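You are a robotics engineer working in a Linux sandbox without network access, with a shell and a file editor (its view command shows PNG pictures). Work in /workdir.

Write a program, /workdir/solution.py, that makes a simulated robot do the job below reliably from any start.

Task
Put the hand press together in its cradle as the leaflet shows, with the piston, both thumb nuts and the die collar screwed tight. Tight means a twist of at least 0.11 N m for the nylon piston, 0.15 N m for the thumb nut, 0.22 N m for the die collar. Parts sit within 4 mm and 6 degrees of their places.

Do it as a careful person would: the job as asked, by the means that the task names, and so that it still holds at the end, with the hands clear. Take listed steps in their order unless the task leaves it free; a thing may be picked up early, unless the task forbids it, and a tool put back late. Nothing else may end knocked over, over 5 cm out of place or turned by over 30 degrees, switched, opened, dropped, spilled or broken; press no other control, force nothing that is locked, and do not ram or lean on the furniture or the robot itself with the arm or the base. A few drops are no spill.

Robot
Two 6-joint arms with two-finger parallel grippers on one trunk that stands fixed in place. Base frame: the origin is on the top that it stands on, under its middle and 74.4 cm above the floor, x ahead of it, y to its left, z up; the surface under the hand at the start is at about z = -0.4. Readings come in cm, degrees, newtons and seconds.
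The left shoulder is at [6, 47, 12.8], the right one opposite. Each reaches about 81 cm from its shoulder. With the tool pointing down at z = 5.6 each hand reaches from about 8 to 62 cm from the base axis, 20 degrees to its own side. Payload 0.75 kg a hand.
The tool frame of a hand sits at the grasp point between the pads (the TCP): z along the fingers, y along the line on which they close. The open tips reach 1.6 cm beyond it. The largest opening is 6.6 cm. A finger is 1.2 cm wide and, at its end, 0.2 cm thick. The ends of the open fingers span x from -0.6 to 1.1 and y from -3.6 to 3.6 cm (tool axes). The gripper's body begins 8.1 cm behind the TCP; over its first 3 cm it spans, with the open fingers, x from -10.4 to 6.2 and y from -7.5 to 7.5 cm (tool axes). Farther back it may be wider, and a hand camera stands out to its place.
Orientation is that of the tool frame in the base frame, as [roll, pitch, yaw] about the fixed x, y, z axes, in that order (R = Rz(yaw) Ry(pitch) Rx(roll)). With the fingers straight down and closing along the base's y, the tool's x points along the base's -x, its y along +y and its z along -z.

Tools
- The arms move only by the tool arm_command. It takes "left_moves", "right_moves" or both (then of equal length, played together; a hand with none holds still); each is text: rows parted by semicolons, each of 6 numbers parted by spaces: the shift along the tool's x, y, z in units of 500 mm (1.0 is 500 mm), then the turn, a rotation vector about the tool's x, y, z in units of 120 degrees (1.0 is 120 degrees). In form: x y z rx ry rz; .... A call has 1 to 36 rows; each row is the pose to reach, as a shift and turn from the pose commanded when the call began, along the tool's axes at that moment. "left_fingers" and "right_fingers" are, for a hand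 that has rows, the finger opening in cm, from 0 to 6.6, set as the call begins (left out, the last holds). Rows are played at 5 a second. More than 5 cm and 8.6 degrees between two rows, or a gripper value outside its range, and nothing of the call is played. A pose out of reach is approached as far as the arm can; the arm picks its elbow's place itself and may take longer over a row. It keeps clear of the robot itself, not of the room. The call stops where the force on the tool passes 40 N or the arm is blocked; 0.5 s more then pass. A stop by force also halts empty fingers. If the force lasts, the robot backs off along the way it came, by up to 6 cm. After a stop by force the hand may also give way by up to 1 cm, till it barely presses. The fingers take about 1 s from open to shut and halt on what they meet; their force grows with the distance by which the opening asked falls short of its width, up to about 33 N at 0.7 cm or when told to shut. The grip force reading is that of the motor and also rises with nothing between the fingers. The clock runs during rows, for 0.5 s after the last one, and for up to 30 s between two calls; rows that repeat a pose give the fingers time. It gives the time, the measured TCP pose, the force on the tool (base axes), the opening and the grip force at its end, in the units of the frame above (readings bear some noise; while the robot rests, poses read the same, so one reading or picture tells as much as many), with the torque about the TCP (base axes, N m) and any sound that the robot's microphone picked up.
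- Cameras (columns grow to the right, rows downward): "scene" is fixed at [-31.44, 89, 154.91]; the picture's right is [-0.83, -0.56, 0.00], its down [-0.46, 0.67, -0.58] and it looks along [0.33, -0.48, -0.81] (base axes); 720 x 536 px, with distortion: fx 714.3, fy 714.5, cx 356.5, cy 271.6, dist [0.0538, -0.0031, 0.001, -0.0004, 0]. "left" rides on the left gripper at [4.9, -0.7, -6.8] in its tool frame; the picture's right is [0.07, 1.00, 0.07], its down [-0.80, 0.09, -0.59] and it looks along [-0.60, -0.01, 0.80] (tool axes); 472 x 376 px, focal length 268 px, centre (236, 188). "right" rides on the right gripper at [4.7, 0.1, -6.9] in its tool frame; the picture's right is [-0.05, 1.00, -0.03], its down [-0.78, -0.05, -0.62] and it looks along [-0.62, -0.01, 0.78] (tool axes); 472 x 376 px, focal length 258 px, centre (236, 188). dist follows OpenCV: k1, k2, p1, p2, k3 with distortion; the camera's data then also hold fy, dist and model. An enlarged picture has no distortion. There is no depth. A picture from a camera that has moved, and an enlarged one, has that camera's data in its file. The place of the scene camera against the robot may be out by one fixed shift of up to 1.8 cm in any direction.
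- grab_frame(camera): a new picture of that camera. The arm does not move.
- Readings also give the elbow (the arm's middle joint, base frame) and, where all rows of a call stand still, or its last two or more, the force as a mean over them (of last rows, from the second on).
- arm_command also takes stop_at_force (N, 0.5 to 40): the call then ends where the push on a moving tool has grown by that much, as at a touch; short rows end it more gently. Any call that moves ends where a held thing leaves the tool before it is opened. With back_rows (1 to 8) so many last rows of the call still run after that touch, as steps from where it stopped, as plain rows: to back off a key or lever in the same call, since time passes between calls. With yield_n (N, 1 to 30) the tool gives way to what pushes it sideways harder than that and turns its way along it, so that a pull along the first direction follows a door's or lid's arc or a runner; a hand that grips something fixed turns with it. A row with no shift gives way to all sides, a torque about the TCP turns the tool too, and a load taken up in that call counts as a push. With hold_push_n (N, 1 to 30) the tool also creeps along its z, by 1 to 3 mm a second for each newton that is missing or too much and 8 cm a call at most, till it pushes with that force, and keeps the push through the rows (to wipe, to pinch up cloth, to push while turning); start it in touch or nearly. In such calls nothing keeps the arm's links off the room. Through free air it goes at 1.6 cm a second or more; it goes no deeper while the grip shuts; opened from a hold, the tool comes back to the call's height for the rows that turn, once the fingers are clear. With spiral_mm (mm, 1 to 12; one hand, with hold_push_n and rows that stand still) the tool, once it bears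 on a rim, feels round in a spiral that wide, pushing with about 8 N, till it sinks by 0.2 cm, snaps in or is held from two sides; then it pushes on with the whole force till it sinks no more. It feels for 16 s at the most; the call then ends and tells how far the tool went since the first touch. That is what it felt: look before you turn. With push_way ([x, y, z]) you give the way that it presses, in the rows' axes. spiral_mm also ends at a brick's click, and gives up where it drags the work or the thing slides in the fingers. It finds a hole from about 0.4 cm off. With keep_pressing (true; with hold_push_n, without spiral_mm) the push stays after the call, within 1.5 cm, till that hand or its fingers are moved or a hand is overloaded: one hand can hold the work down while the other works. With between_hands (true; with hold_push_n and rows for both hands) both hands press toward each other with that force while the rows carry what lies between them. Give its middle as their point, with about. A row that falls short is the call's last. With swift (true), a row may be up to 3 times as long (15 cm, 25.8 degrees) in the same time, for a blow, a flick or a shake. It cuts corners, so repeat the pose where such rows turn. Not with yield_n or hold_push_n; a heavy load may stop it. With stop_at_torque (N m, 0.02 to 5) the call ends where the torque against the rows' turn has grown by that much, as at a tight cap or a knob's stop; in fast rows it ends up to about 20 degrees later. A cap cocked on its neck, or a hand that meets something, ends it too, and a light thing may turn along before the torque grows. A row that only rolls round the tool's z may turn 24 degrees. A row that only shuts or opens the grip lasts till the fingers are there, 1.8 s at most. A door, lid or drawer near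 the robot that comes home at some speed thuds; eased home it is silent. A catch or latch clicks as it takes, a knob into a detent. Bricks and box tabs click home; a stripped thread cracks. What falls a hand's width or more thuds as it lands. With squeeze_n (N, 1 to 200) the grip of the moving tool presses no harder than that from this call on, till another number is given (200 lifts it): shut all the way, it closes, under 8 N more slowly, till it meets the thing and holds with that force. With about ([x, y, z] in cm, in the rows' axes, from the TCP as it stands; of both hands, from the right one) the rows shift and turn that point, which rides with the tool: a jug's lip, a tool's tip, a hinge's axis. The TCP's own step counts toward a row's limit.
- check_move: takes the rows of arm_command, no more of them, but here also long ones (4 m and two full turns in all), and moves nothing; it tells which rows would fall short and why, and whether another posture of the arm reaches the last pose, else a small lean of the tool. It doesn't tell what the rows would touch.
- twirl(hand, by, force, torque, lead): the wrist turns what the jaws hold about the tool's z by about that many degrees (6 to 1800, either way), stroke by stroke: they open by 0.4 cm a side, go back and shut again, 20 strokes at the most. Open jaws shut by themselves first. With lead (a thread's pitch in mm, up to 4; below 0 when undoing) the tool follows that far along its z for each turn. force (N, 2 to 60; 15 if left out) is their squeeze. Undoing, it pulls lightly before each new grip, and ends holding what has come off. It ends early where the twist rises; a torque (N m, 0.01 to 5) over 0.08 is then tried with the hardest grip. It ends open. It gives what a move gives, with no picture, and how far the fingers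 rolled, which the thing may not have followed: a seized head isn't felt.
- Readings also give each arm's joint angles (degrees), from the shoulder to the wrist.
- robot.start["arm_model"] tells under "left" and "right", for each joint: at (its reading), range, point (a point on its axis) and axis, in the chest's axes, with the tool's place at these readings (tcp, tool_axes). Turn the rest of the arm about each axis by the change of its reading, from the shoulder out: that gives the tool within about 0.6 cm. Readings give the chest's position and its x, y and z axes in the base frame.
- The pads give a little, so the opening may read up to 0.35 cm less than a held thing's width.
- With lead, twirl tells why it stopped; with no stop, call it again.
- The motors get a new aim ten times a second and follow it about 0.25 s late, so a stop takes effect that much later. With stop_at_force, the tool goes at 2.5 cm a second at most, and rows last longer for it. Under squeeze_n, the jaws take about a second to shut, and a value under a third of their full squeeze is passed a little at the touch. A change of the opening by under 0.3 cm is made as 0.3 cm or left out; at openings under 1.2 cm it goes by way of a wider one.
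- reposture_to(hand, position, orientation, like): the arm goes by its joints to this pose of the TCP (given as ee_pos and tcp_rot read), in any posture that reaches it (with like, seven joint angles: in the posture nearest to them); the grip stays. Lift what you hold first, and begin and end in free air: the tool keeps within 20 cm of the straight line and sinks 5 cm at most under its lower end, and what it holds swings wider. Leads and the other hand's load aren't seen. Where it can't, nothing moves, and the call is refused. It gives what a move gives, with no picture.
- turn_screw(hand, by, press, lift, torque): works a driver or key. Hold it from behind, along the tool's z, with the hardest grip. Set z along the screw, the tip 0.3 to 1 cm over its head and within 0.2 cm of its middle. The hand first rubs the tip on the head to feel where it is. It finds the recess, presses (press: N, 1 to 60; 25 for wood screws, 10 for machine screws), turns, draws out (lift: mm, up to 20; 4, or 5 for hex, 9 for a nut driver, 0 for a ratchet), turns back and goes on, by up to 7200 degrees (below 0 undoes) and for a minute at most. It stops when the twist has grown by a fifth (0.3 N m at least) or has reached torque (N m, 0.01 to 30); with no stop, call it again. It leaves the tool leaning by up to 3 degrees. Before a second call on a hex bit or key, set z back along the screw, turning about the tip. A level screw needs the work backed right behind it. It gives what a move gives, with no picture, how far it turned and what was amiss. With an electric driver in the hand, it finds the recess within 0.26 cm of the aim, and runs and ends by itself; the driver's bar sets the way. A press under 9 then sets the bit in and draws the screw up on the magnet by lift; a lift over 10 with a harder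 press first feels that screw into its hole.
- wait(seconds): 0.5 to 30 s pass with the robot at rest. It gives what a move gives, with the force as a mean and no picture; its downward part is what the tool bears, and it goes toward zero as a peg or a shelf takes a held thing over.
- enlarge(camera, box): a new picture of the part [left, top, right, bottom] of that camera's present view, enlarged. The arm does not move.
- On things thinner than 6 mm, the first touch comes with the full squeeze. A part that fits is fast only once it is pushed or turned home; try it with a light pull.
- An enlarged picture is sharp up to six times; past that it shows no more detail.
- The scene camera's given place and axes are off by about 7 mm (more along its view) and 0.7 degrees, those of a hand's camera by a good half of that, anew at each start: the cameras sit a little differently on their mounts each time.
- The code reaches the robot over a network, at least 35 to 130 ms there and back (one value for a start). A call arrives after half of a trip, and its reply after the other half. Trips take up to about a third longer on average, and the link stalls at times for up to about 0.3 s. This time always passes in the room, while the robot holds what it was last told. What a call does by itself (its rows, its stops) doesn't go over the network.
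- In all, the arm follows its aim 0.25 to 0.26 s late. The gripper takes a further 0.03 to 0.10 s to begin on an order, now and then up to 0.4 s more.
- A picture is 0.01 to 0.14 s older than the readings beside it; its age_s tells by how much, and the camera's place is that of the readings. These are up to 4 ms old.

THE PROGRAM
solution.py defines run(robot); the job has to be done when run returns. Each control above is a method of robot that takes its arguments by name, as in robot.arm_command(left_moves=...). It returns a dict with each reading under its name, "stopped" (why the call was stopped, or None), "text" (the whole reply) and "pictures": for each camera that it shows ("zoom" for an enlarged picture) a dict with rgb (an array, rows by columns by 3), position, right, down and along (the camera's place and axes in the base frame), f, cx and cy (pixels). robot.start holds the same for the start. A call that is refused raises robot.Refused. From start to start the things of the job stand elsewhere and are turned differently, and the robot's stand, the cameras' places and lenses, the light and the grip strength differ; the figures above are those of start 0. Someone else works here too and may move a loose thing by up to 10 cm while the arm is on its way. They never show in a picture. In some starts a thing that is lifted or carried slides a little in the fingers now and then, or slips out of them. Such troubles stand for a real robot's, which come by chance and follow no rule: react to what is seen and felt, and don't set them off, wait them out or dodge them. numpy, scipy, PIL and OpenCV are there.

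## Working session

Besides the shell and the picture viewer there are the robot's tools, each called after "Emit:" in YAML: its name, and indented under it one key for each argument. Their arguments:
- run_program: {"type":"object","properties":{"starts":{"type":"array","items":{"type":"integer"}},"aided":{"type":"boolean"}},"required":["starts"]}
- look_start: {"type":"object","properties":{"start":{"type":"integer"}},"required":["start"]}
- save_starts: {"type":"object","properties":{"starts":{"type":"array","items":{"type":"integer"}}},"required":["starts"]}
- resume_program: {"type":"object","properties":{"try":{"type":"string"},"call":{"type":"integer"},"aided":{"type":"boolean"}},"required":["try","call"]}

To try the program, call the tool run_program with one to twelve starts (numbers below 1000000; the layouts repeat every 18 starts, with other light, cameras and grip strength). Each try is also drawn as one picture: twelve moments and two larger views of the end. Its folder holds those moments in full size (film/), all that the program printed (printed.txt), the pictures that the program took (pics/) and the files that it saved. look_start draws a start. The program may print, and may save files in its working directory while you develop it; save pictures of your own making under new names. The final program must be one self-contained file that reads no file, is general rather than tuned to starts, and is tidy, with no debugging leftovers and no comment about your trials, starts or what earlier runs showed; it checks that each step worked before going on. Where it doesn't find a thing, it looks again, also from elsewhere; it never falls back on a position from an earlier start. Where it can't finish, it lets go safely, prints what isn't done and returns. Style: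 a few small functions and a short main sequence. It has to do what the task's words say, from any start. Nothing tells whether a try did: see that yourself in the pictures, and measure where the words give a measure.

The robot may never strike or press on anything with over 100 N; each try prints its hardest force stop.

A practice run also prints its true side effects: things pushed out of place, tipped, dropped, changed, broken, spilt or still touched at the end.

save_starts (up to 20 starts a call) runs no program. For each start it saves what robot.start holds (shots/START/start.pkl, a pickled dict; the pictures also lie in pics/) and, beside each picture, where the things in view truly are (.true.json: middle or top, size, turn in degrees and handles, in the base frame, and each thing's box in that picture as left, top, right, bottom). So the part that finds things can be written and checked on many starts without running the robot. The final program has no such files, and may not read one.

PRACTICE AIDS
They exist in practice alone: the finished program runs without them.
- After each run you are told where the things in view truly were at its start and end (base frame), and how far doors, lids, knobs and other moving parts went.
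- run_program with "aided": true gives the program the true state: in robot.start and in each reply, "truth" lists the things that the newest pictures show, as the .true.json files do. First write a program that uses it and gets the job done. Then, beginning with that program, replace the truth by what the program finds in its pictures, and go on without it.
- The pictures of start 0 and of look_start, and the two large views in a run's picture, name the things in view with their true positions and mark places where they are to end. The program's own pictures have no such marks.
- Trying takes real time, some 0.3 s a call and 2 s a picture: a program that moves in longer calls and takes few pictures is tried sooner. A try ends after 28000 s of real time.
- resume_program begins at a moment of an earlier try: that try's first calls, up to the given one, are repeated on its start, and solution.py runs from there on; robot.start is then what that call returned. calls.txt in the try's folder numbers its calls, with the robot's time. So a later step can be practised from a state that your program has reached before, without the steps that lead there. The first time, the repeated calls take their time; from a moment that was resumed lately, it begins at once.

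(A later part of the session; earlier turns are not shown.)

```bash
cd /workdir && ls -la . src dev exp | head -120
```

```text
.:
total 100
drwxr-xr-x  9 agent agent  4096 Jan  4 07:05 .
drwxr-xr-x 22 root  root   4096 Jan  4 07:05 ..
-rw-r--r--  1 agent agent   324 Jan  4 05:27 build.py
drwxr-xr-x  5 agent agent  4096 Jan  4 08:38 dev
drwxr-xr-x  2 agent agent  4096 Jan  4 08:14 exp
-rwxr-xr-x  1 agent agent    91 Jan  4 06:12 mk.sh
drwxr-xr-x  2 agent agent  4096 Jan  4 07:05 pics
drwxr-xr-x 48 agent agent  4096 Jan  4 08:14 runs
drwxr-xr-x 40 agent agent  4096 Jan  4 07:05 shots
-rw-r--r--  1 agent agent 43495 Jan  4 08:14 solution.py
drwxr-xr-x  2 agent agent  4096 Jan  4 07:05 src
drwxr-xr-x  3 agent agent  4096 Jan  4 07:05 start0
-rw-r--r--  1 agent agent  1080 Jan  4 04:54 truth_all.py

dev:
total 172
drwxr-xr-x 5 agent agent  4096 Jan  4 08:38 .
drwxr-xr-x 9 agent agent  4096 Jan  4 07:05 ..
drwxr-xr-x 2 agent agent  4096 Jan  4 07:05 __pycache__
-rw-r--r-- 1 agent agent  2227 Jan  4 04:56 base.py
drwxr-xr-x 2 agent agent  4096 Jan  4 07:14 cal
drwxr-xr-x 2 agent agent  4096 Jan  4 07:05 cal_old
-rw-r--r-- 1 agent agent  4337 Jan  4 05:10 core.py
-rw-r--r-- 1 agent agent  2927 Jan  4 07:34 data.py
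-rw-r--r-- 1 agent agent  2563 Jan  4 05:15 dims.py
-rw-r--r-- 1 agent agent  2156 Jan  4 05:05 kin.py
-rw-r--r-- 1 agent agent  2344 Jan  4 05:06 kin2.py
-rw-r--r-- 1 agent agent  2097 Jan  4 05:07 kin3.py
-rw-r--r-- 1 agent agent  2372 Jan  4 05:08 kin4.py
-rw-r--r-- 1 agent agent  7285 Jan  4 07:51 lab.py
-rw-r--r-- 1 agent agent  5055 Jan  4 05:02 sfm.py
-rw-r--r-- 1 agent agent  6212 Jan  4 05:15 shape.py
-rw-r--r-- 1 agent agent   987 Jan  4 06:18 show.py
-rw-r--r-- 1 agent agent 34222 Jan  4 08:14 sol.py
-rw-r--r-- 1 agent agent   771 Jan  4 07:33 t_acc.py
-rw-r--r-- 1 agent agent  1303 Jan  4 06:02 t_all.py
-rw-r--r-- 1 agent agent  1347 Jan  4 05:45 t_big.py
-rw-r--r-- 1 agent agent  1011 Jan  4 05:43 t_board.py
-rw-r--r-- 1 agent agent   640 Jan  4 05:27 t_cal.py
-rw-r--r-- 1 agent agent   966 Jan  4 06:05 t_col.py
-rw-r--r-- 1 agent agent   936 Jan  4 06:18 t_fric.py
-rw-r--r-- 1 agent agent   781 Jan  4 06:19 t_fric2.py
-rw-r--r-- 1 agent agent   355 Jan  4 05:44 t_leaf.py
-rw-r--r-- 1 agent agent   605 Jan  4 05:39 t_ortho.py
-rw-r--r-- 1 agent agent  2078 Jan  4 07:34 t_ring.py
-rw-r--r-- 1 agent agent  1083 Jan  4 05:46 t_small.py
-rw-r--r-- 1 agent agent   992 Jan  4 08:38 t_x.py

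exp:
total 88
drwxr-xr-x 2 agent agent 4096 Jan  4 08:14 .
drwxr-xr-x 9 agent agent 4096 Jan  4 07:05 ..
-rw-r--r-- 1 agent agent 2831 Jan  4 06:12 e1.py
-rw-r--r-- 1 agent agent 1540 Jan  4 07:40 e10.py
-rw-r--r-- 1 agent agent  518 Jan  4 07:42 e11.py
-rw-r--r-- 1 agent agent  632 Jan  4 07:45 e12.py
-rw-r--r-- 1 agent agent  673 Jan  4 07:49 e13.py
-rw-r--r-- 1 agent agent 1477 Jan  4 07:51 e14.py
-rw-r--r-- 1 agent agent  477 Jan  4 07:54 e15.py
-rw-r--r-- 1 agent agent  673 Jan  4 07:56 e16.py
-rw-r--r-- 1 agent agent  767 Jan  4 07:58 e17.py
-rw-r--r-- 1 agent agent  751 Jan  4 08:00 e18.py
-rw-r--r-- 1 agent agent 1596 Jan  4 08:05 e19.py
-rw-r--r-- 1 agent agent  779 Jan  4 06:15 e2.py
-rw-r--r-- 1 agent agent 1988 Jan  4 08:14 e20.py
-rw-r--r-- 1 agent agent 2705 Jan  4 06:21 e3.py
-rw-r--r-- 1 agent agent  972 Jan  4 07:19 e4.py
-rw-r--r-- 1 agent agent 2298 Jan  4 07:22 e5.py
-rw-r--r-- 1 agent agent 2678 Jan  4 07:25 e6.py
-rw-r--r-- 1 agent agent 2409 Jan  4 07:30 e7.py
-rw-r--r-- 1 agent agent 1617 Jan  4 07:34 e8.py
-rw-r--r-- 1 agent agent 1394 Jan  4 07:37 e9.py

src:
total 60
drwxr-xr-x 2 agent agent 4096 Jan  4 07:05 .
drwxr-xr-x 9 agent agent 4096 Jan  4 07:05 ..
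-rw-r--r-- 1 agent agent 2597 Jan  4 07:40 10_geometry.py
-rw-r--r-- 1 agent agent 6608 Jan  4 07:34 20_shapes.py
-rw-r--r-- 1 agent agent 8592 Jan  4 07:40 30_arm.py
-rw-r--r-- 1 agent agent 4831 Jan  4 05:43 40_calibration.py
-rw-r--r-- 1 agent agent 4413 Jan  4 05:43 50_fitting.py
-rw-r--r-- 1 agent agent 5962 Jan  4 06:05 55_search.py
-rw-r--r-- 1 agent agent 1219 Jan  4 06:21 60_planning.py
```

```bash
cd /workdir && cat src/10_geometry.py src/20_shapes.py src/30_arm.py
```

```text
"""Puts the hand press together in its cradle.

Lengths are in cm and angles in degrees; a pose is a 4 x 4 matrix in the base frame.
The arms first calibrate themselves on pictures of the bench. Every part is then found,
and measured again in the hand, by fitting its edges to the hand cameras' pictures.
"""
import itertools

import cv2
import numpy as np
from numpy.linalg import inv, norm
from scipy.ndimage import map_coordinates
from scipy.optimize import least_squares
from scipy.spatial import ConvexHull
from scipy.spatial.transform import Rotation

UP = np.array([0.0, 0.0, 1.0])
DOWN = np.diag([-1.0, 1.0, -1.0])


class Trouble(Exception):
    """A step did not work out."""


# ---------------------------------------------------------------- geometry

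def pose(place=(0, 0, 0), turn=np.eye(3)):
    T = np.eye(4)
    T[:3, :3], T[:3, 3] = turn, place
    return T


def rot(vector):
    return cv2.Rodrigues(np.radians(np.asarray(vector, float)))[0]


def rx(angle):
    return rot([angle, 0, 0])


def ry(angle):
    return rot([0, angle, 0])


def rz(angle):
    return rot([0, 0, angle])


def rotvec(T):
    return Rotation.from_matrix(T[:3, :3]).as_rotvec(degrees=True)


def unit(v):
    return np.asarray(v, float) / (norm(v, axis=-1, keepdims=True) + 1e-12)


def apply(T, points):
    return np.asarray(points, float) @ T[:3, :3].T + T[:3, 3]


def moved(T, shift=(0, 0, 0), turn=(0, 0, 0), about=None):
    """The pose turned about a point (its own origin by default) and shifted, in base axes."""
    about = T[:3, 3] if about is None else about
    R = rot(turn)
    return pose(about + shift - R @ about, R) @ T


def raised(T, height):
    return moved(T, UP * height)


def line(A, B, pace):
    """Poses from A to B, at most pace apart."""
    shift, turn = B[:3, 3] - A[:3, 3], rotvec(B @ inv(A))
    count = int(np.clip(np.ceil(max(norm(shift) / pace, norm(turn) / 6)), 1, 35))
    return [moved(A, shift * k, turn * k) for k in np.linspace(0, 1, count + 1)]


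def gap(A, B, lever=6):
    """How far two poses are apart, with their turn counted at the end of a lever."""
    return max(norm(A[:3, 3] - B[:3, 3]), lever * np.radians(norm(rotvec(A @ inv(B)))))


def heading(v):
    return np.degrees(np.arctan2(v[1], v[0]))


def wrapped(angle, period=360):
    return (angle + period / 2) % period - period / 2


def tilt(T):
    return np.degrees(np.arccos(np.clip(T[2, 2], -1, 1)))


def swing(a, b):
    """The rotation vector that takes direction a to direction b."""
    axis = np.cross(a, b)
    return unit(axis) * np.degrees(np.arctan2(norm(axis), a @ b))


# ---------------------------------------------------------------- shapes

def circle(r, z, x=0.0, y=0.0):
    a = np.linspace(0, 2 * np.pi, 28 if r > 0.6 else 12, endpoint=False)
    return np.c_[x + r * np.cos(a), y + r * np.sin(a), np.full(len(a), z)]


def rod(r, low, high, x=0.0, y=0.0):
    return np.vstack([circle(r, low, x, y), circle(r, high, x, y)])


def pin(r, low, high, chamfer, x=0.0):
    return np.vstack([rod(r, low, high - 2 * chamfer, x), circle(r - chamfer, high, x)])


def slab(half_outline, low, high):
    return np.array([(x, s * y, z) for x, y in half_outline for s in (1, -1) for z in (low, high)])


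def pair(piece, mirror=(-1, 1, 1)):
    return [piece, piece * mirror]


class Shape:
    """Convex pieces and the rims of their holes (points, piece, facing), with edge samples."""

    def __init__(self, pieces, rims=(), spacing=0.25):
        self.corners = np.vstack(pieces)
        self.middle = (self.corners.min(0) + self.corners.max(0)) / 2
        self.planes, edges = [], []
        for k, points in enumerate(pieces):
            hull = ConvexHull(points)
            normals = hull.equations[:, :3]
            self.planes.append(np.unique(hull.equations.round(5), axis=0))
            for f, (corners, others) in enumerate(zip(hull.simplices, hull.neighbors)):
                edges += [np.r_[points[corners[c - 1]], points[corners[c - 2]], normals[f], normals[g], k, 0]
                          for c, g in enumerate(others) if g > f and normals[f] @ normals[g] < 0.9999]
        for points, k, facing in rims:
            edges += [np.r_[a, b, UP * facing, UP * facing, k, 1]
                      for a, b in zip(points, np.roll(points, 1, axis=0))]
        edges = np.array(edges)
        length = norm(edges[:, 3:6] - edges[:, :3], axis=1)
        count = np.maximum(1, np.round(length / spacing)).astype(int)
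        share = np.concatenate([(np.arange(n) + 0.5) / n for n in count])[:, None]
        start, end, self.side_a, self.side_b, flags = np.hsplit(np.repeat(edges, count, axis=0), [3, 6, 9, 12])
        self.points = start + share * (end - start)
        self.along = unit(end - start)
        self.length = np.repeat(length / count, count)
        self.piece = flags[:, 0]
        self.sharp = ((self.side_a * self.side_b).sum(1) < 0.85) | (flags[:, 1] > 0)

    def hides(self, eye, points, own=-1, margin=0.01):
        hidden = np.zeros(len(points), bool)
        for k, planes in enumerate(self.planes):
            a = planes[:, :3] @ eye + planes[:, 3] - margin
            b = points @ planes[:, :3].T + planes[:, 3] - margin
            t = a / (a - b + 1e-12)
            enter = np.where(a > 0, np.where(b > 0, 2, t), 0).max(1)
            leave = np.where((a <= 0) & (b > 0), t, 1).min(1)
            hidden |= (enter < leave) & (own != k)
        return hidden

    def visible(self, eye):
        """Indices of the samples that show as edges from this point."""
        sight = unit(eye - self.points)
        a, b = (self.side_a * sight).sum(1), (self.side_b * sight).sum(1)
        k = np.flatnonzero((a * b < 0) | (self.sharp & (a > 0.05) & (b > 0.05)))
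        return k[~self.hides(eye, self.points[k], self.piece[k])]

    def distance(self, points):
        return np.min([(points @ p[:, :3].T + p[:, 3]).max(-1) for p in self.planes], axis=0)


BAR = 1.24
BAR_PIECES = [slab([(-7.06, 1.27), (-1.98, 3.2), (1.98, 3.2), (7.06, 1.27)], 0, BAR),
              *pair(slab([(7.06, 1.27), (8.49, 1.05)], 0, BAR)),
              *pair(slab([(8.49, 1.05), (13.39, 1.05), (13.68, 0.76)], 0, BAR))]
POST = np.array([(x, y, z) for x in (10.95, 13.02)
                 for y, z in ((1.17, 2.74), (2.49, 2.74), (2.49, 9.08), (1.44, 9.08), (1.17, 8.35))])
END_STOP = np.vstack([slab([(13.82, 1.89), (14.96, 1.89)], 2.74, 5.15),
                      slab([(14.08, 1.89), (14.96, 1.89)], 5.15, 5.87)])
STUD_X = 4.9
SHAPES = {
    "cradle": Shape([slab([(-15.6, 5.2), (15.6, 5.2)], 0, 0.42), slab([(-15.08, 4.22), (15.08, 4.22)], 0.42, 2.74),
                     *pair(POST), *pair(POST * (1, -1, 1)), *pair(END_STOP),
                     *pair(slab([(10.95, 1.17), (13.02, 1.17)], 2.74, 4.16))], spacing=0.5),
    "pale bar": Shape(BAR_PIECES + [rod(0.32, BAR, 2.5)], spacing=0.35),
    "dark bar": Shape(BAR_PIECES, [(circle(r, BAR, x), 0, 1) for r, x in ((1.53, 0), (0.35, STUD_X), (0.35, -STUD_X))],
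                      spacing=0.35),
    "piston": Shape([rod(1.61, 0, 1.32), pin(1.09, 1.32, 6.62, 0.18)],
                    [(circle(0.39, 0), 0, -1)]),
    "barrel": Shape([slab([(-5.93, 0.75), (-1.12, 2.07), (1.12, 2.07), (5.93, 0.75)], 0, 0.33), rod(1.39, 0.33, 5.3),
                     pin(1.47, 5.3, 6.24, 0.1), *pair(pin(0.29, 0.33, 2.75, 0.11, STUD_X))],
                    [(circle(1.16, 6.24), 2, 1), (circle(1.16, 0), 0, -1)]),
    "nut": Shape([rod(0.7, 0, 0.45), rod(1.07, 0.45, 1.49)], [(circle(0.31, 1.49), 1, 1), (circle(0.31, 0), 0, -1)]),
    "die": Shape([rod(1.05, 0, 0.49), rod(1.42, 0.49, 0.87), rod(1.02, 0.87, 1.4)]),
    "collar": Shape([rod(1.92, 0, 1.58)], [(circle(1.1, 1.58), 0, 1), (circle(1.47, 0), 0, -1)]),
    "board": Shape([slab([(-11.35, 9.95), (11.35, 9.95)], 0, 0.78), rod(0.8, 0.78, 2.3, -1.8, 5), rod(0.27, 0.78, 2.3, 8.1, 5)],
                   spacing=0.5),
    "robot": Shape([rod(6.5, 0, 4), rod(3, 4, 60), *pair(rod(7, 0, 20, 6, 47), (1, -1, 1)),
                    *pair(slab([(-10, 10.5), (16, 10.5)], 0, 1.2) + (0, 47, 0), (1, -1, 1))], spacing=9),
    "leaflet": Shape([np.array([(x, y, z) for x in (-21, 21) for y, z in ((-9.65, 0), (9.65, 0), (5.5, 26.5))])], spacing=1),
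}
TINTS = {"barrel": (0.25, 0.25, -0.5), "collar": (0.5, 0.5, -1), "nut": (0.5, 0.5, -1), "piston": (-1.5, 0, 1.7),
         "die": (-1.5, 0, 1.5), "pale bar": (0.1, 0.1, 0.1), "dark bar": (-0.4, -0.4, 0)}
SLACK = {"cradle": [1, 1, 0.2, 0.3, 0.3, 3, 0.05], "board": [1, 1, 0.2, 0.3, 0.3, 3, 0.001],
         "leaflet": [2, 2, 0.2, 0.3, 0.3, 3, 0.001]}
FINGER = Shape([np.array([(x, y, z) for z, xs, thick in ((1.58, (-0.17, 0.85), 0.2), (-6, (-1.55, 2.65), 2.0))
                          for x in xs for y in (0, thick)])], spacing=0.4)
PALM = np.vstack([Shape([slab([(x0, y), (x1, y)], z0, z1)], spacing=1.5).points for x0, x1, y, z0, z1 in (
    (-2.2, 2.2, 7.5, -9.6, -6.8), (-4, 2.5, 3.3, -22, -9.6), (4.2, 6.2, 1, -9, -6.9), (-11.5, -6, 3.6, -14.3, -9.5))])
FINGER_OUTLINE = np.vstack([np.linspace((-0.2, 0, 1.45), (-0.98, 0, -3), 8),
                            np.linspace((-0.05, 0, 1.58), (0.75, 0, 1.58), 6),
                            np.linspace((0.89, 0.25, 1.3), (1.63, 0.98, -1.6), 8)])


# ---------------------------------------------------------------- arms and cameras

JOINTS = [0, 1, 3, 4, 5, 6]
WIDE = 6.6


def camera_pose(picture):
    axes = np.c_[picture["right"], picture["down"], picture["along"]]
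    return pose(picture["position"], Rotation.from_matrix(axes).as_matrix())


def finger_poses(tool, opening):
    return [tool @ pose((0, side * opening / 2, 0), np.diag([1, side, 1])) for side in (1, -1)]


class View:
    """A hand camera's picture with the true poses of the camera and the tool."""

    def __init__(self, arm, picture, rgb):
        self.arm, self.joints, self.opening, self.rgb = arm, arm.joints, arm.opening, rgb
        self.read = camera_pose(picture) @ inv(arm.given_mount)
        f = picture["f"]
        self.lens = np.array([[f, 0, picture["cx"] - 0.5], [0, f, picture["cy"] - 0.5], [0, 0, 1]])
        self.locate()

    def locate(self):
        self.tool = self.arm.correction(self.joints) @ self.read
        self.camera = self.tool @ self.arm.mount
        self.eye = self.camera[:3, 3]
        self.matrix = self.lens @ inv(self.camera)[:3]

    def project(self, points):
        p = points @ self.matrix[:, :3].T + self.matrix[:, 3]
        return p[..., :2] / np.maximum(p[..., 2:], 0.5)

    def shows(self, points):
        """Which points lie in the picture and not behind a finger."""
        u = self.project(points)
        shown = (u > 3).all(1) & (u < np.array(self.rgb.shape[1::-1]) - 4).all(1)
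        for T in finger_poses(self.tool, self.opening):
            shown &= ~FINGER.hides(apply(inv(T), self.eye), apply(inv(T), points), margin=0.08)
        return shown

    def flattened(self, image, corner, cell, size):
        """The image laid on a level grid that begins at corner, and where it is valid."""
        H = self.matrix @ np.array([[cell, 0, corner[0]], [0, cell, corner[1]], [0, 0, corner[2]], [0, 0, 1]])
        clear = np.ones(self.rgb.shape[:2], np.uint8)
        for T in finger_poses(self.tool, self.opening):
            outline = cv2.convexHull(self.project(apply(T, FINGER.points)).astype(np.int32))
            cv2.fillConvexPoly(clear, outline, 0)
            cv2.polylines(clear, [outline], True, 0, 16)
        flat, valid = (cv2.warpPerspective(a, H, size, flags=cv2.INTER_LINEAR | cv2.WARP_INVERSE_MAP)
                       for a in (image, clear))
        ahead = H[2, 0] * np.arange(size[0]) + H[2, 1] * np.arange(size[1])[:, None] + H[2, 2] > 1
        return flat, (valid > 0) & ahead


class Arm:
    """One arm. Its joints and its camera are not quite where they read; `errors` holds by how much."""

    def __init__(self, robot, side):
        self.robot, self.side = robot, side
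        self.sign = 1 if side == "left" else -1
        model, chest = robot.start["arm_model"][side], np.array(robot.start["chest position"])
        self.rest, self.limits = np.array(model["at"])[JOINTS], np.array(model["range"])[JOINTS]
        self.axes, self.pivots = unit(np.array(model["axis"])[JOINTS]), np.array(model["point"])[JOINTS] + chest
        self.rest_tool = pose(model["tcp"] + chest, Rotation.from_matrix(np.transpose(model["tool_axes"])).as_matrix())
        self.errors = np.zeros(12)
        self.take(robot.start)
        picture = robot.start["pictures"][side]
        self.given_mount = inv(self.read) @ camera_pose(picture)
        self.focal, self.frame = picture["f"], np.array(picture["rgb"].shape[1::-1])

    def take(self, reply):
        angles = Rotation.from_euler("xyz", reply[self.side + "_tcp_rot"], degrees=True)
        self.read = pose(reply[self.side + "_ee_pos"], angles.as_matrix())
        self.joints = np.array(reply[self.side + "_joint angles"])[JOINTS]
        self.opening = reply[self.side + "_opening"]
        self.reply = reply
        return reply

    @property
    def tool(self):
        return self.correction(self.joints) @ self.read

    @property
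    def mount(self):
        return pose(self.errors[6:9], rot(self.errors[9:])) @ self.given_mount

    def chain(self, joints):
        T, axes, pivots = np.eye(4), [], []
        for axis, pivot, angle in zip(self.axes, self.pivots, joints - self.rest):
            axes.append(T[:3, :3] @ axis)
            pivots.append(apply(T, pivot))
            T = T @ moved(np.eye(4), turn=axis * angle, about=pivot)
        return T @ self.rest_tool, np.array(axes), np.array(pivots)

    def correction(self, joints):
        """From the tool pose that is read to the true one."""
        return self.chain(joints + self.errors[:6])[0] @ inv(self.chain(joints)[0])

    def solve(self, target, spare=8):
        """Joint readings for a true tool pose, or None if it is out of reach."""
        joints = np.array([0, 0, 90, 0, 90, 0.0])
        bearing = heading(target[:3, 3] - self.pivots[0])
        joints[0] = -self.sign * bearing
        joints[5] = self.sign * wrapped(heading(-target[:3, 0]) - bearing)
        for _ in range(25):
            T, axes, pivots = self.chain(joints)
            miss = np.r_[target[:3, 3] - T[:3, 3], 0.3 * rotvec(target @ inv(T))]
            if norm(miss) < 0.003:
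                joints -= self.errors[:6]
                inside = (joints > self.limits[:, 0] + spare) & (joints < self.limits[:, 1] - spare)
                return joints if inside.all() and joints[4] > 15 else None
            J = np.r_[np.radians(np.cross(axes, T[:3, 3] - pivots)).T, 0.3 * axes.T]
            step = np.linalg.solve(J.T @ J + 1e-4 * np.eye(6), J.T @ miss)
            joints += step * min(1, 25 / abs(step).max())
        return None

    def play(self, steps, opening=None, **options):
        """One arm command; the steps are poses as seen from the tool."""
        rows = "; ".join(" ".join(f"{v:.6f}" for v in np.r_[T[:3, 3] / 50, rotvec(T) / 120]) for T in steps)
        if opening is not None:
            options[self.side + "_fingers"] = float(np.clip(opening, 0, WIDE))
        return self.take(self.robot.arm_command(**{self.side + "_moves": rows}, **options))

    def reading_for(self, target):
        joints = self.solve(target, spare=0)
        return inv(self.correction(self.joints if joints is None else joints)) @ target

    def follow(self, poses, opening=None, **options):
        """Along true tool poses, taking the first one for where the tool is."""
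        first, *rest = map(self.reading_for, poses)
        return self.play([inv(first) @ T for T in rest + rest[-1:]], opening, **options)

    def move(self, target, opening=None, pace=2.0, **options):
        return self.follow(line(self.tool, target, pace), opening, **options)

    def settle(self, target, tolerance=0.04, **options):
        """The soft joints stop short, so the rest of the way is asked for again."""
        for _ in range(5):
            if self.move(target, **options)["stopped"] or gap(self.tool, target) < tolerance:
                break
        return self.reply

    def route(self, start, end):
        """The tool poses on the way between two sets of joint readings."""
        count = int(2 + max(abs(end - start)[:3].max() / 3, (abs(end - start)[3:].sum() + abs(end - start)[0]) / 7))
        return [self.chain(start + k * (end - start))[0] for k in np.linspace(0, 1, count)]

    def travel(self, joints, opening=None):
        """Through free air to these joint readings."""
        poses = self.route(self.joints, joints)
        for k in range(0, len(poses) - 1, 24):
            steps = [inv(poses[k]) @ T for T in poses[k + 1:k + 25]]
            if self.play(steps + steps[-1:], opening)["stopped"]:
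                raise Trouble(f"the {self.side} arm was stopped on its way")

    def grip(self, opening):
        return self.play([np.eye(4)] * 2, opening)

    def picture(self, box):
        return self.robot.enlarge(camera=self.side, box=[float(b) for b in box])["pictures"]["zoom"]

    def wide_view(self):
        """The whole field of view at twice the sharpness."""
        w, h = self.frame // 2
        tiles = [[self.picture((i * w, j * h, i * w + w, j * h + h)) for i in (0, 1)] for j in (0, 1)]
        return View(self, tiles[0][0], np.vstack([np.hstack([t["rgb"] for t in row]) for row in tiles]))

    def close_view(self, point, radius):
        p = apply(inv(self.tool @ self.mount), point)
        half = self.frame / 2 * np.clip(self.focal * radius / max(p[2], 1) / (self.frame[1] / 2), 1 / 6, 1)
        middle = np.clip(self.frame / 2 + self.focal * p[:2] / max(p[2], 1), half, self.frame - half)
        picture = self.picture(np.r_[middle - half, middle + half])
        return View(self, picture, picture["rgb"])
```

```bash
cd /workdir && cat src/40_calibration.py src/50_fitting.py
```

```text
# ---------------------------------------------------------------- calibration

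def log_image(rgb, blur):
    return cv2.GaussianBlur(np.log(rgb.astype(np.float32) + 12), (0, 0), blur)


def bench_marks(view, cell=0.06, size=800):
    """Specks on the bench: their rough places, their rays in the camera, their descriptors."""
    middle = view.eye[:2] + 8 * unit(view.camera[:2, 2])
    corner = np.r_[middle - cell * size / 2, 0]
    flat, valid = view.flattened(log_image(view.rgb, 0.8).mean(2), corner, cell, (size, size))
    detail = np.clip(128 + 600 * (flat - cv2.GaussianBlur(flat, (0, 0), 12)), 0, 255).astype(np.uint8)
    mask = cv2.erode(valid.astype(np.uint8), np.ones((15, 15)))
    keys, descriptors = cv2.SIFT_create(contrastThreshold=0.02).detectAndCompute(detail, mask)
    best = np.argsort([-key.response for key in keys])[:1200]
    places = corner + cell * np.array([(*keys[k].pt, 0) for k in best]).reshape(-1, 3)
    return places, unit(apply(inv(view.camera), places)), descriptors[best] if len(best) else None


def shared_marks(views):
    """Rows of (view, other view, ray, other ray) for specks that two pictures share."""
    marks, rows = [bench_marks(view) for view in views], []
    for i, j in itertools.combinations(range(len(views)), 2):
        (place_i, ray_i, look_i), (place_j, ray_j, look_j) = marks[i], marks[j]
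        if norm(views[i].eye - views[j].eye) > 36 or min(len(place_i), len(place_j)) < 20:
            continue
        found = [(a.queryIdx, a.trainIdx) for a, b in cv2.BFMatcher().knnMatch(look_i, look_j, k=2)
                 if a.distance < 0.75 * b.distance and norm(place_i[a.queryIdx] - place_j[a.trainIdx]) < 10]
        if len(found) < 12:
            continue
        a, b = np.transpose(found)
        good = cv2.findHomography(place_i[a, :2], place_j[b, :2], cv2.RANSAC, 0.15)[1].ravel() > 0
        if good.sum() >= 12:
            rows += [np.r_[i, j, ray_i[u], ray_j[v]] for u, v in zip(a[good][:60], b[good][:60])]
    return np.array(rows)


def finger_outline(views):
    """The signed distance in pixels from the outline of the open fingers, which all these pictures share."""
    grey = np.percentile([cv2.cvtColor(view.rgb, cv2.COLOR_RGB2GRAY) for view in views], 65, axis=0)
    grey = cv2.GaussianBlur(grey.astype(np.float32), (0, 0), 1)
    near = np.ones((25, 25))
    dark, light = cv2.erode(grey, near), cv2.dilate(grey, near)
    finger = np.where(light - dark > 25, grey < (dark + light) / 2, grey < 70).astype(np.uint8)
    outside, inside = (cv2.distanceTransform(m, cv2.DIST_L2, cv2.DIST_MASK_PRECISE) for m in (1 - finger, finger))
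    return cv2.GaussianBlur(np.where(finger, 0.5 - inside, outside - 0.5), (0, 0), 1)


def finger_misses(view, outline):
    points = np.vstack([apply(T, FINGER_OUTLINE) for T in finger_poses(view.tool, view.opening)])
    return map_coordinates(outline, view.project(points).T[::-1], order=1, mode="nearest")


def tamed(misses, tolerance):
    return np.sign(misses) * tolerance * np.sqrt(np.log1p((misses / tolerance) ** 2))


def calibrate(arms, views):
    """Sets the arms' errors so that the pictures agree on the bench top, and returns its height."""
    rows = shared_marks(views)
    if len(rows) < 500:
        raise Trouble("the bench shows too few marks to calibrate the arms")
    i, j = rows[:, :2].T.astype(int)
    own = [[view for view in views if view.arm is arm] for arm in arms]
    outlines = [finger_outline(v) for v in own]
    usual = np.r_[np.tile([1, 1, 1, 3, 3, 3, 0.5, 0.5, 0.5, 0.4, 0.4, 0.3], len(arms)), 1]

    def misses(x, tolerance):
        for arm, errors in zip(arms, x[:-1].reshape(-1, 12)):
            arm.errors = errors
        for view in views:
            view.locate()
        cameras = np.array([view.camera for view in views])
        spots, ranges = [], 0
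        for k, rays in ((i, rows[:, 2:5]), (j, rows[:, 5:8])):
            rays = np.einsum("nab,nb->na", cameras[k, :3, :3], rays)
            reach = (x[-1] - cameras[k, 2, 3]) / rays[:, 2]
            spots.append(cameras[k, :2, 3] + reach[:, None] * rays[:, :2])
            ranges = ranges - reach / rays[:, 2]
        across = unit(np.cross(cameras[j, :3, 3] - cameras[i, :3, 3], rays)[:, :2])
        gap = (spots[1] - spots[0]) * 1000 / ranges[:, None]
        off = np.r_[(gap * across).sum(1), (gap * across[:, ::-1] * (1, -1)).sum(1)]
        fingers = np.concatenate([finger_misses(v[0], outline) for v, outline in zip(own, outlines)])
        return np.r_[tamed(off, tolerance), 3 * tamed(fingers, 2 * tolerance), 3 * x / usual]

    x = np.zeros(len(usual))
    for tolerance in (20, 3, 0.8):
        x = least_squares(misses, x, args=(tolerance,), max_nfev=15).x
    if np.median(abs(misses(x, 0.8))) > 1:
        raise Trouble("the arms' calibration does not settle")
    return x[-1]


# ---------------------------------------------------------------- fitting shapes to pictures

STEPS = np.arange(-12, 13)


class Thing:
    """A shape at a pose. `match` tells how well its edges showed in the last fit, from 0 to 1."""

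    def __init__(self, name, T, size, match=0.0):
        self.name, self.shape, self.pose, self.size, self.match = name, SHAPES[name], T, size, match

    def at(self, T):
        return Thing(self.name, T, self.size, self.match)

    def outer(self, points):
        return apply(self.pose, np.asarray(points) * self.size)

    def inner(self, points):
        return apply(inv(self.pose), points) / self.size

    @property
    def middle(self):
        return self.outer(self.shape.middle)

    def distance(self, points):
        return self.shape.distance(self.inner(points)) * self.size

    def edges(self, view, others):
        """The edge samples that the view shows: their places, directions and lengths."""
        k = self.shape.visible(self.inner(view.eye))
        k = k[view.shows(self.outer(self.shape.points[k]))]
        for other in others:
            k = k[~other.shape.hides(other.inner(view.eye), other.inner(self.outer(self.shape.points[k])), margin=-0.03)]
        return self.outer(self.shape.points[k]), self.shape.along[k] @ self.pose[:3, :3].T, self.shape.length[k]


def edge_peaks(view, points, along, reach):
    """Searches the picture across each edge. In search steps: the shift per cm, the peaks, their strength."""
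    u = view.project(points)
    tangent = unit(view.project(points + 0.01 * along) - u)
    normal = tangent[:, ::-1] * (1, -1)
    depth = points @ view.matrix[2, :3] + view.matrix[2, 3]
    step = max(0.7, reach * view.lens[0, 0] / np.median(depth) / 10)
    low, high = np.maximum(u.min(0) - 16 * step, 0).astype(int), (u.max(0) + 16 * step).astype(int)
    image = log_image(view.rgb[low[1]:high[1], low[0]:high[0]], max(0.7, 0.6 * step))
    lines = (u - low)[:, None] + step * STEPS[:, None] * normal[:, None]
    profile = sum(cv2.remap(image, (lines + step * k * tangent[:, None]).astype(np.float32), None, cv2.INTER_LINEAR,
                            borderMode=cv2.BORDER_REPLICATE) for k in (-1.5, 0, 1.5)) / 3
    slope = norm(profile[:, 2:] - profile[:, :-2], axis=2)
    before, here, after = slope[:, :-2], slope[:, 1:-1], slope[:, 2:]
    peaks = STEPS[2:-2] + np.clip((after - before) / (4 * here - 2 * before - 2 * after + 1e-6), -0.5, 0.5)
    strength = np.where((here >= before) & (here > after), here ** 2 / (here ** 2 + 0.1 ** 2), 0)
    shift = normal @ view.matrix[:2, :3] - (normal * u).sum(1)[:, None] * view.matrix[2, :3]
    return shift / (depth[:, None] * step), peaks, strength


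def fit(thing, views, slack, reaches, others=(), frame=None):
    """The thing moved onto the pictures' edges.

    slack says how far it may plausibly shift, turn and grow, along and about the axes of frame.
    """
    frame = pose(thing.middle) if frame is None else frame
    axes, x, stiffness = frame[:3, :3], np.zeros(7), 1 / np.square(slack)
    now = thing.at(thing.pose)
    for reach in reaches:
        rows, centre = [], frame[:3, 3] + axes @ x[:3]
        for view in views:
            points, along, length = now.edges(view, others)
            if len(points) > 8:
                shift, peaks, strength = edge_peaks(view, points, along, reach)
                J = np.c_[shift @ axes, np.radians(np.cross(points - centre, shift)) @ axes,
                          (shift * (points - now.pose[:3, 3])).sum(1)]
                rows.append((J, peaks, strength, length))
        if not rows:
            return Thing(thing.name, thing.pose, thing.size)
        J, peaks, strength, length = map(np.concatenate, zip(*rows))
        change = np.zeros(7)
        for spread in (5, 4, 3, 2.5, 2, 1.5, 1.5):
            pull = strength * np.exp(-0.5 * ((peaks - (J @ change)[:, None]) / spread) ** 2)
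            total = pull.sum(1) + 1e-9
            weighted = J.T * (length * total / (total + 0.3) / spread)
            change = np.linalg.solve(weighted @ J + np.diag(stiffness),
                                     weighted @ ((pull * peaks).sum(1) / total) - stiffness * x)
        x += change
        now = Thing(thing.name, moved(now.pose, axes @ change[:3], axes @ change[3:6], centre),
                    now.size * (1 + change[6]), np.average(pull.max(1), weights=length))
    return now
```

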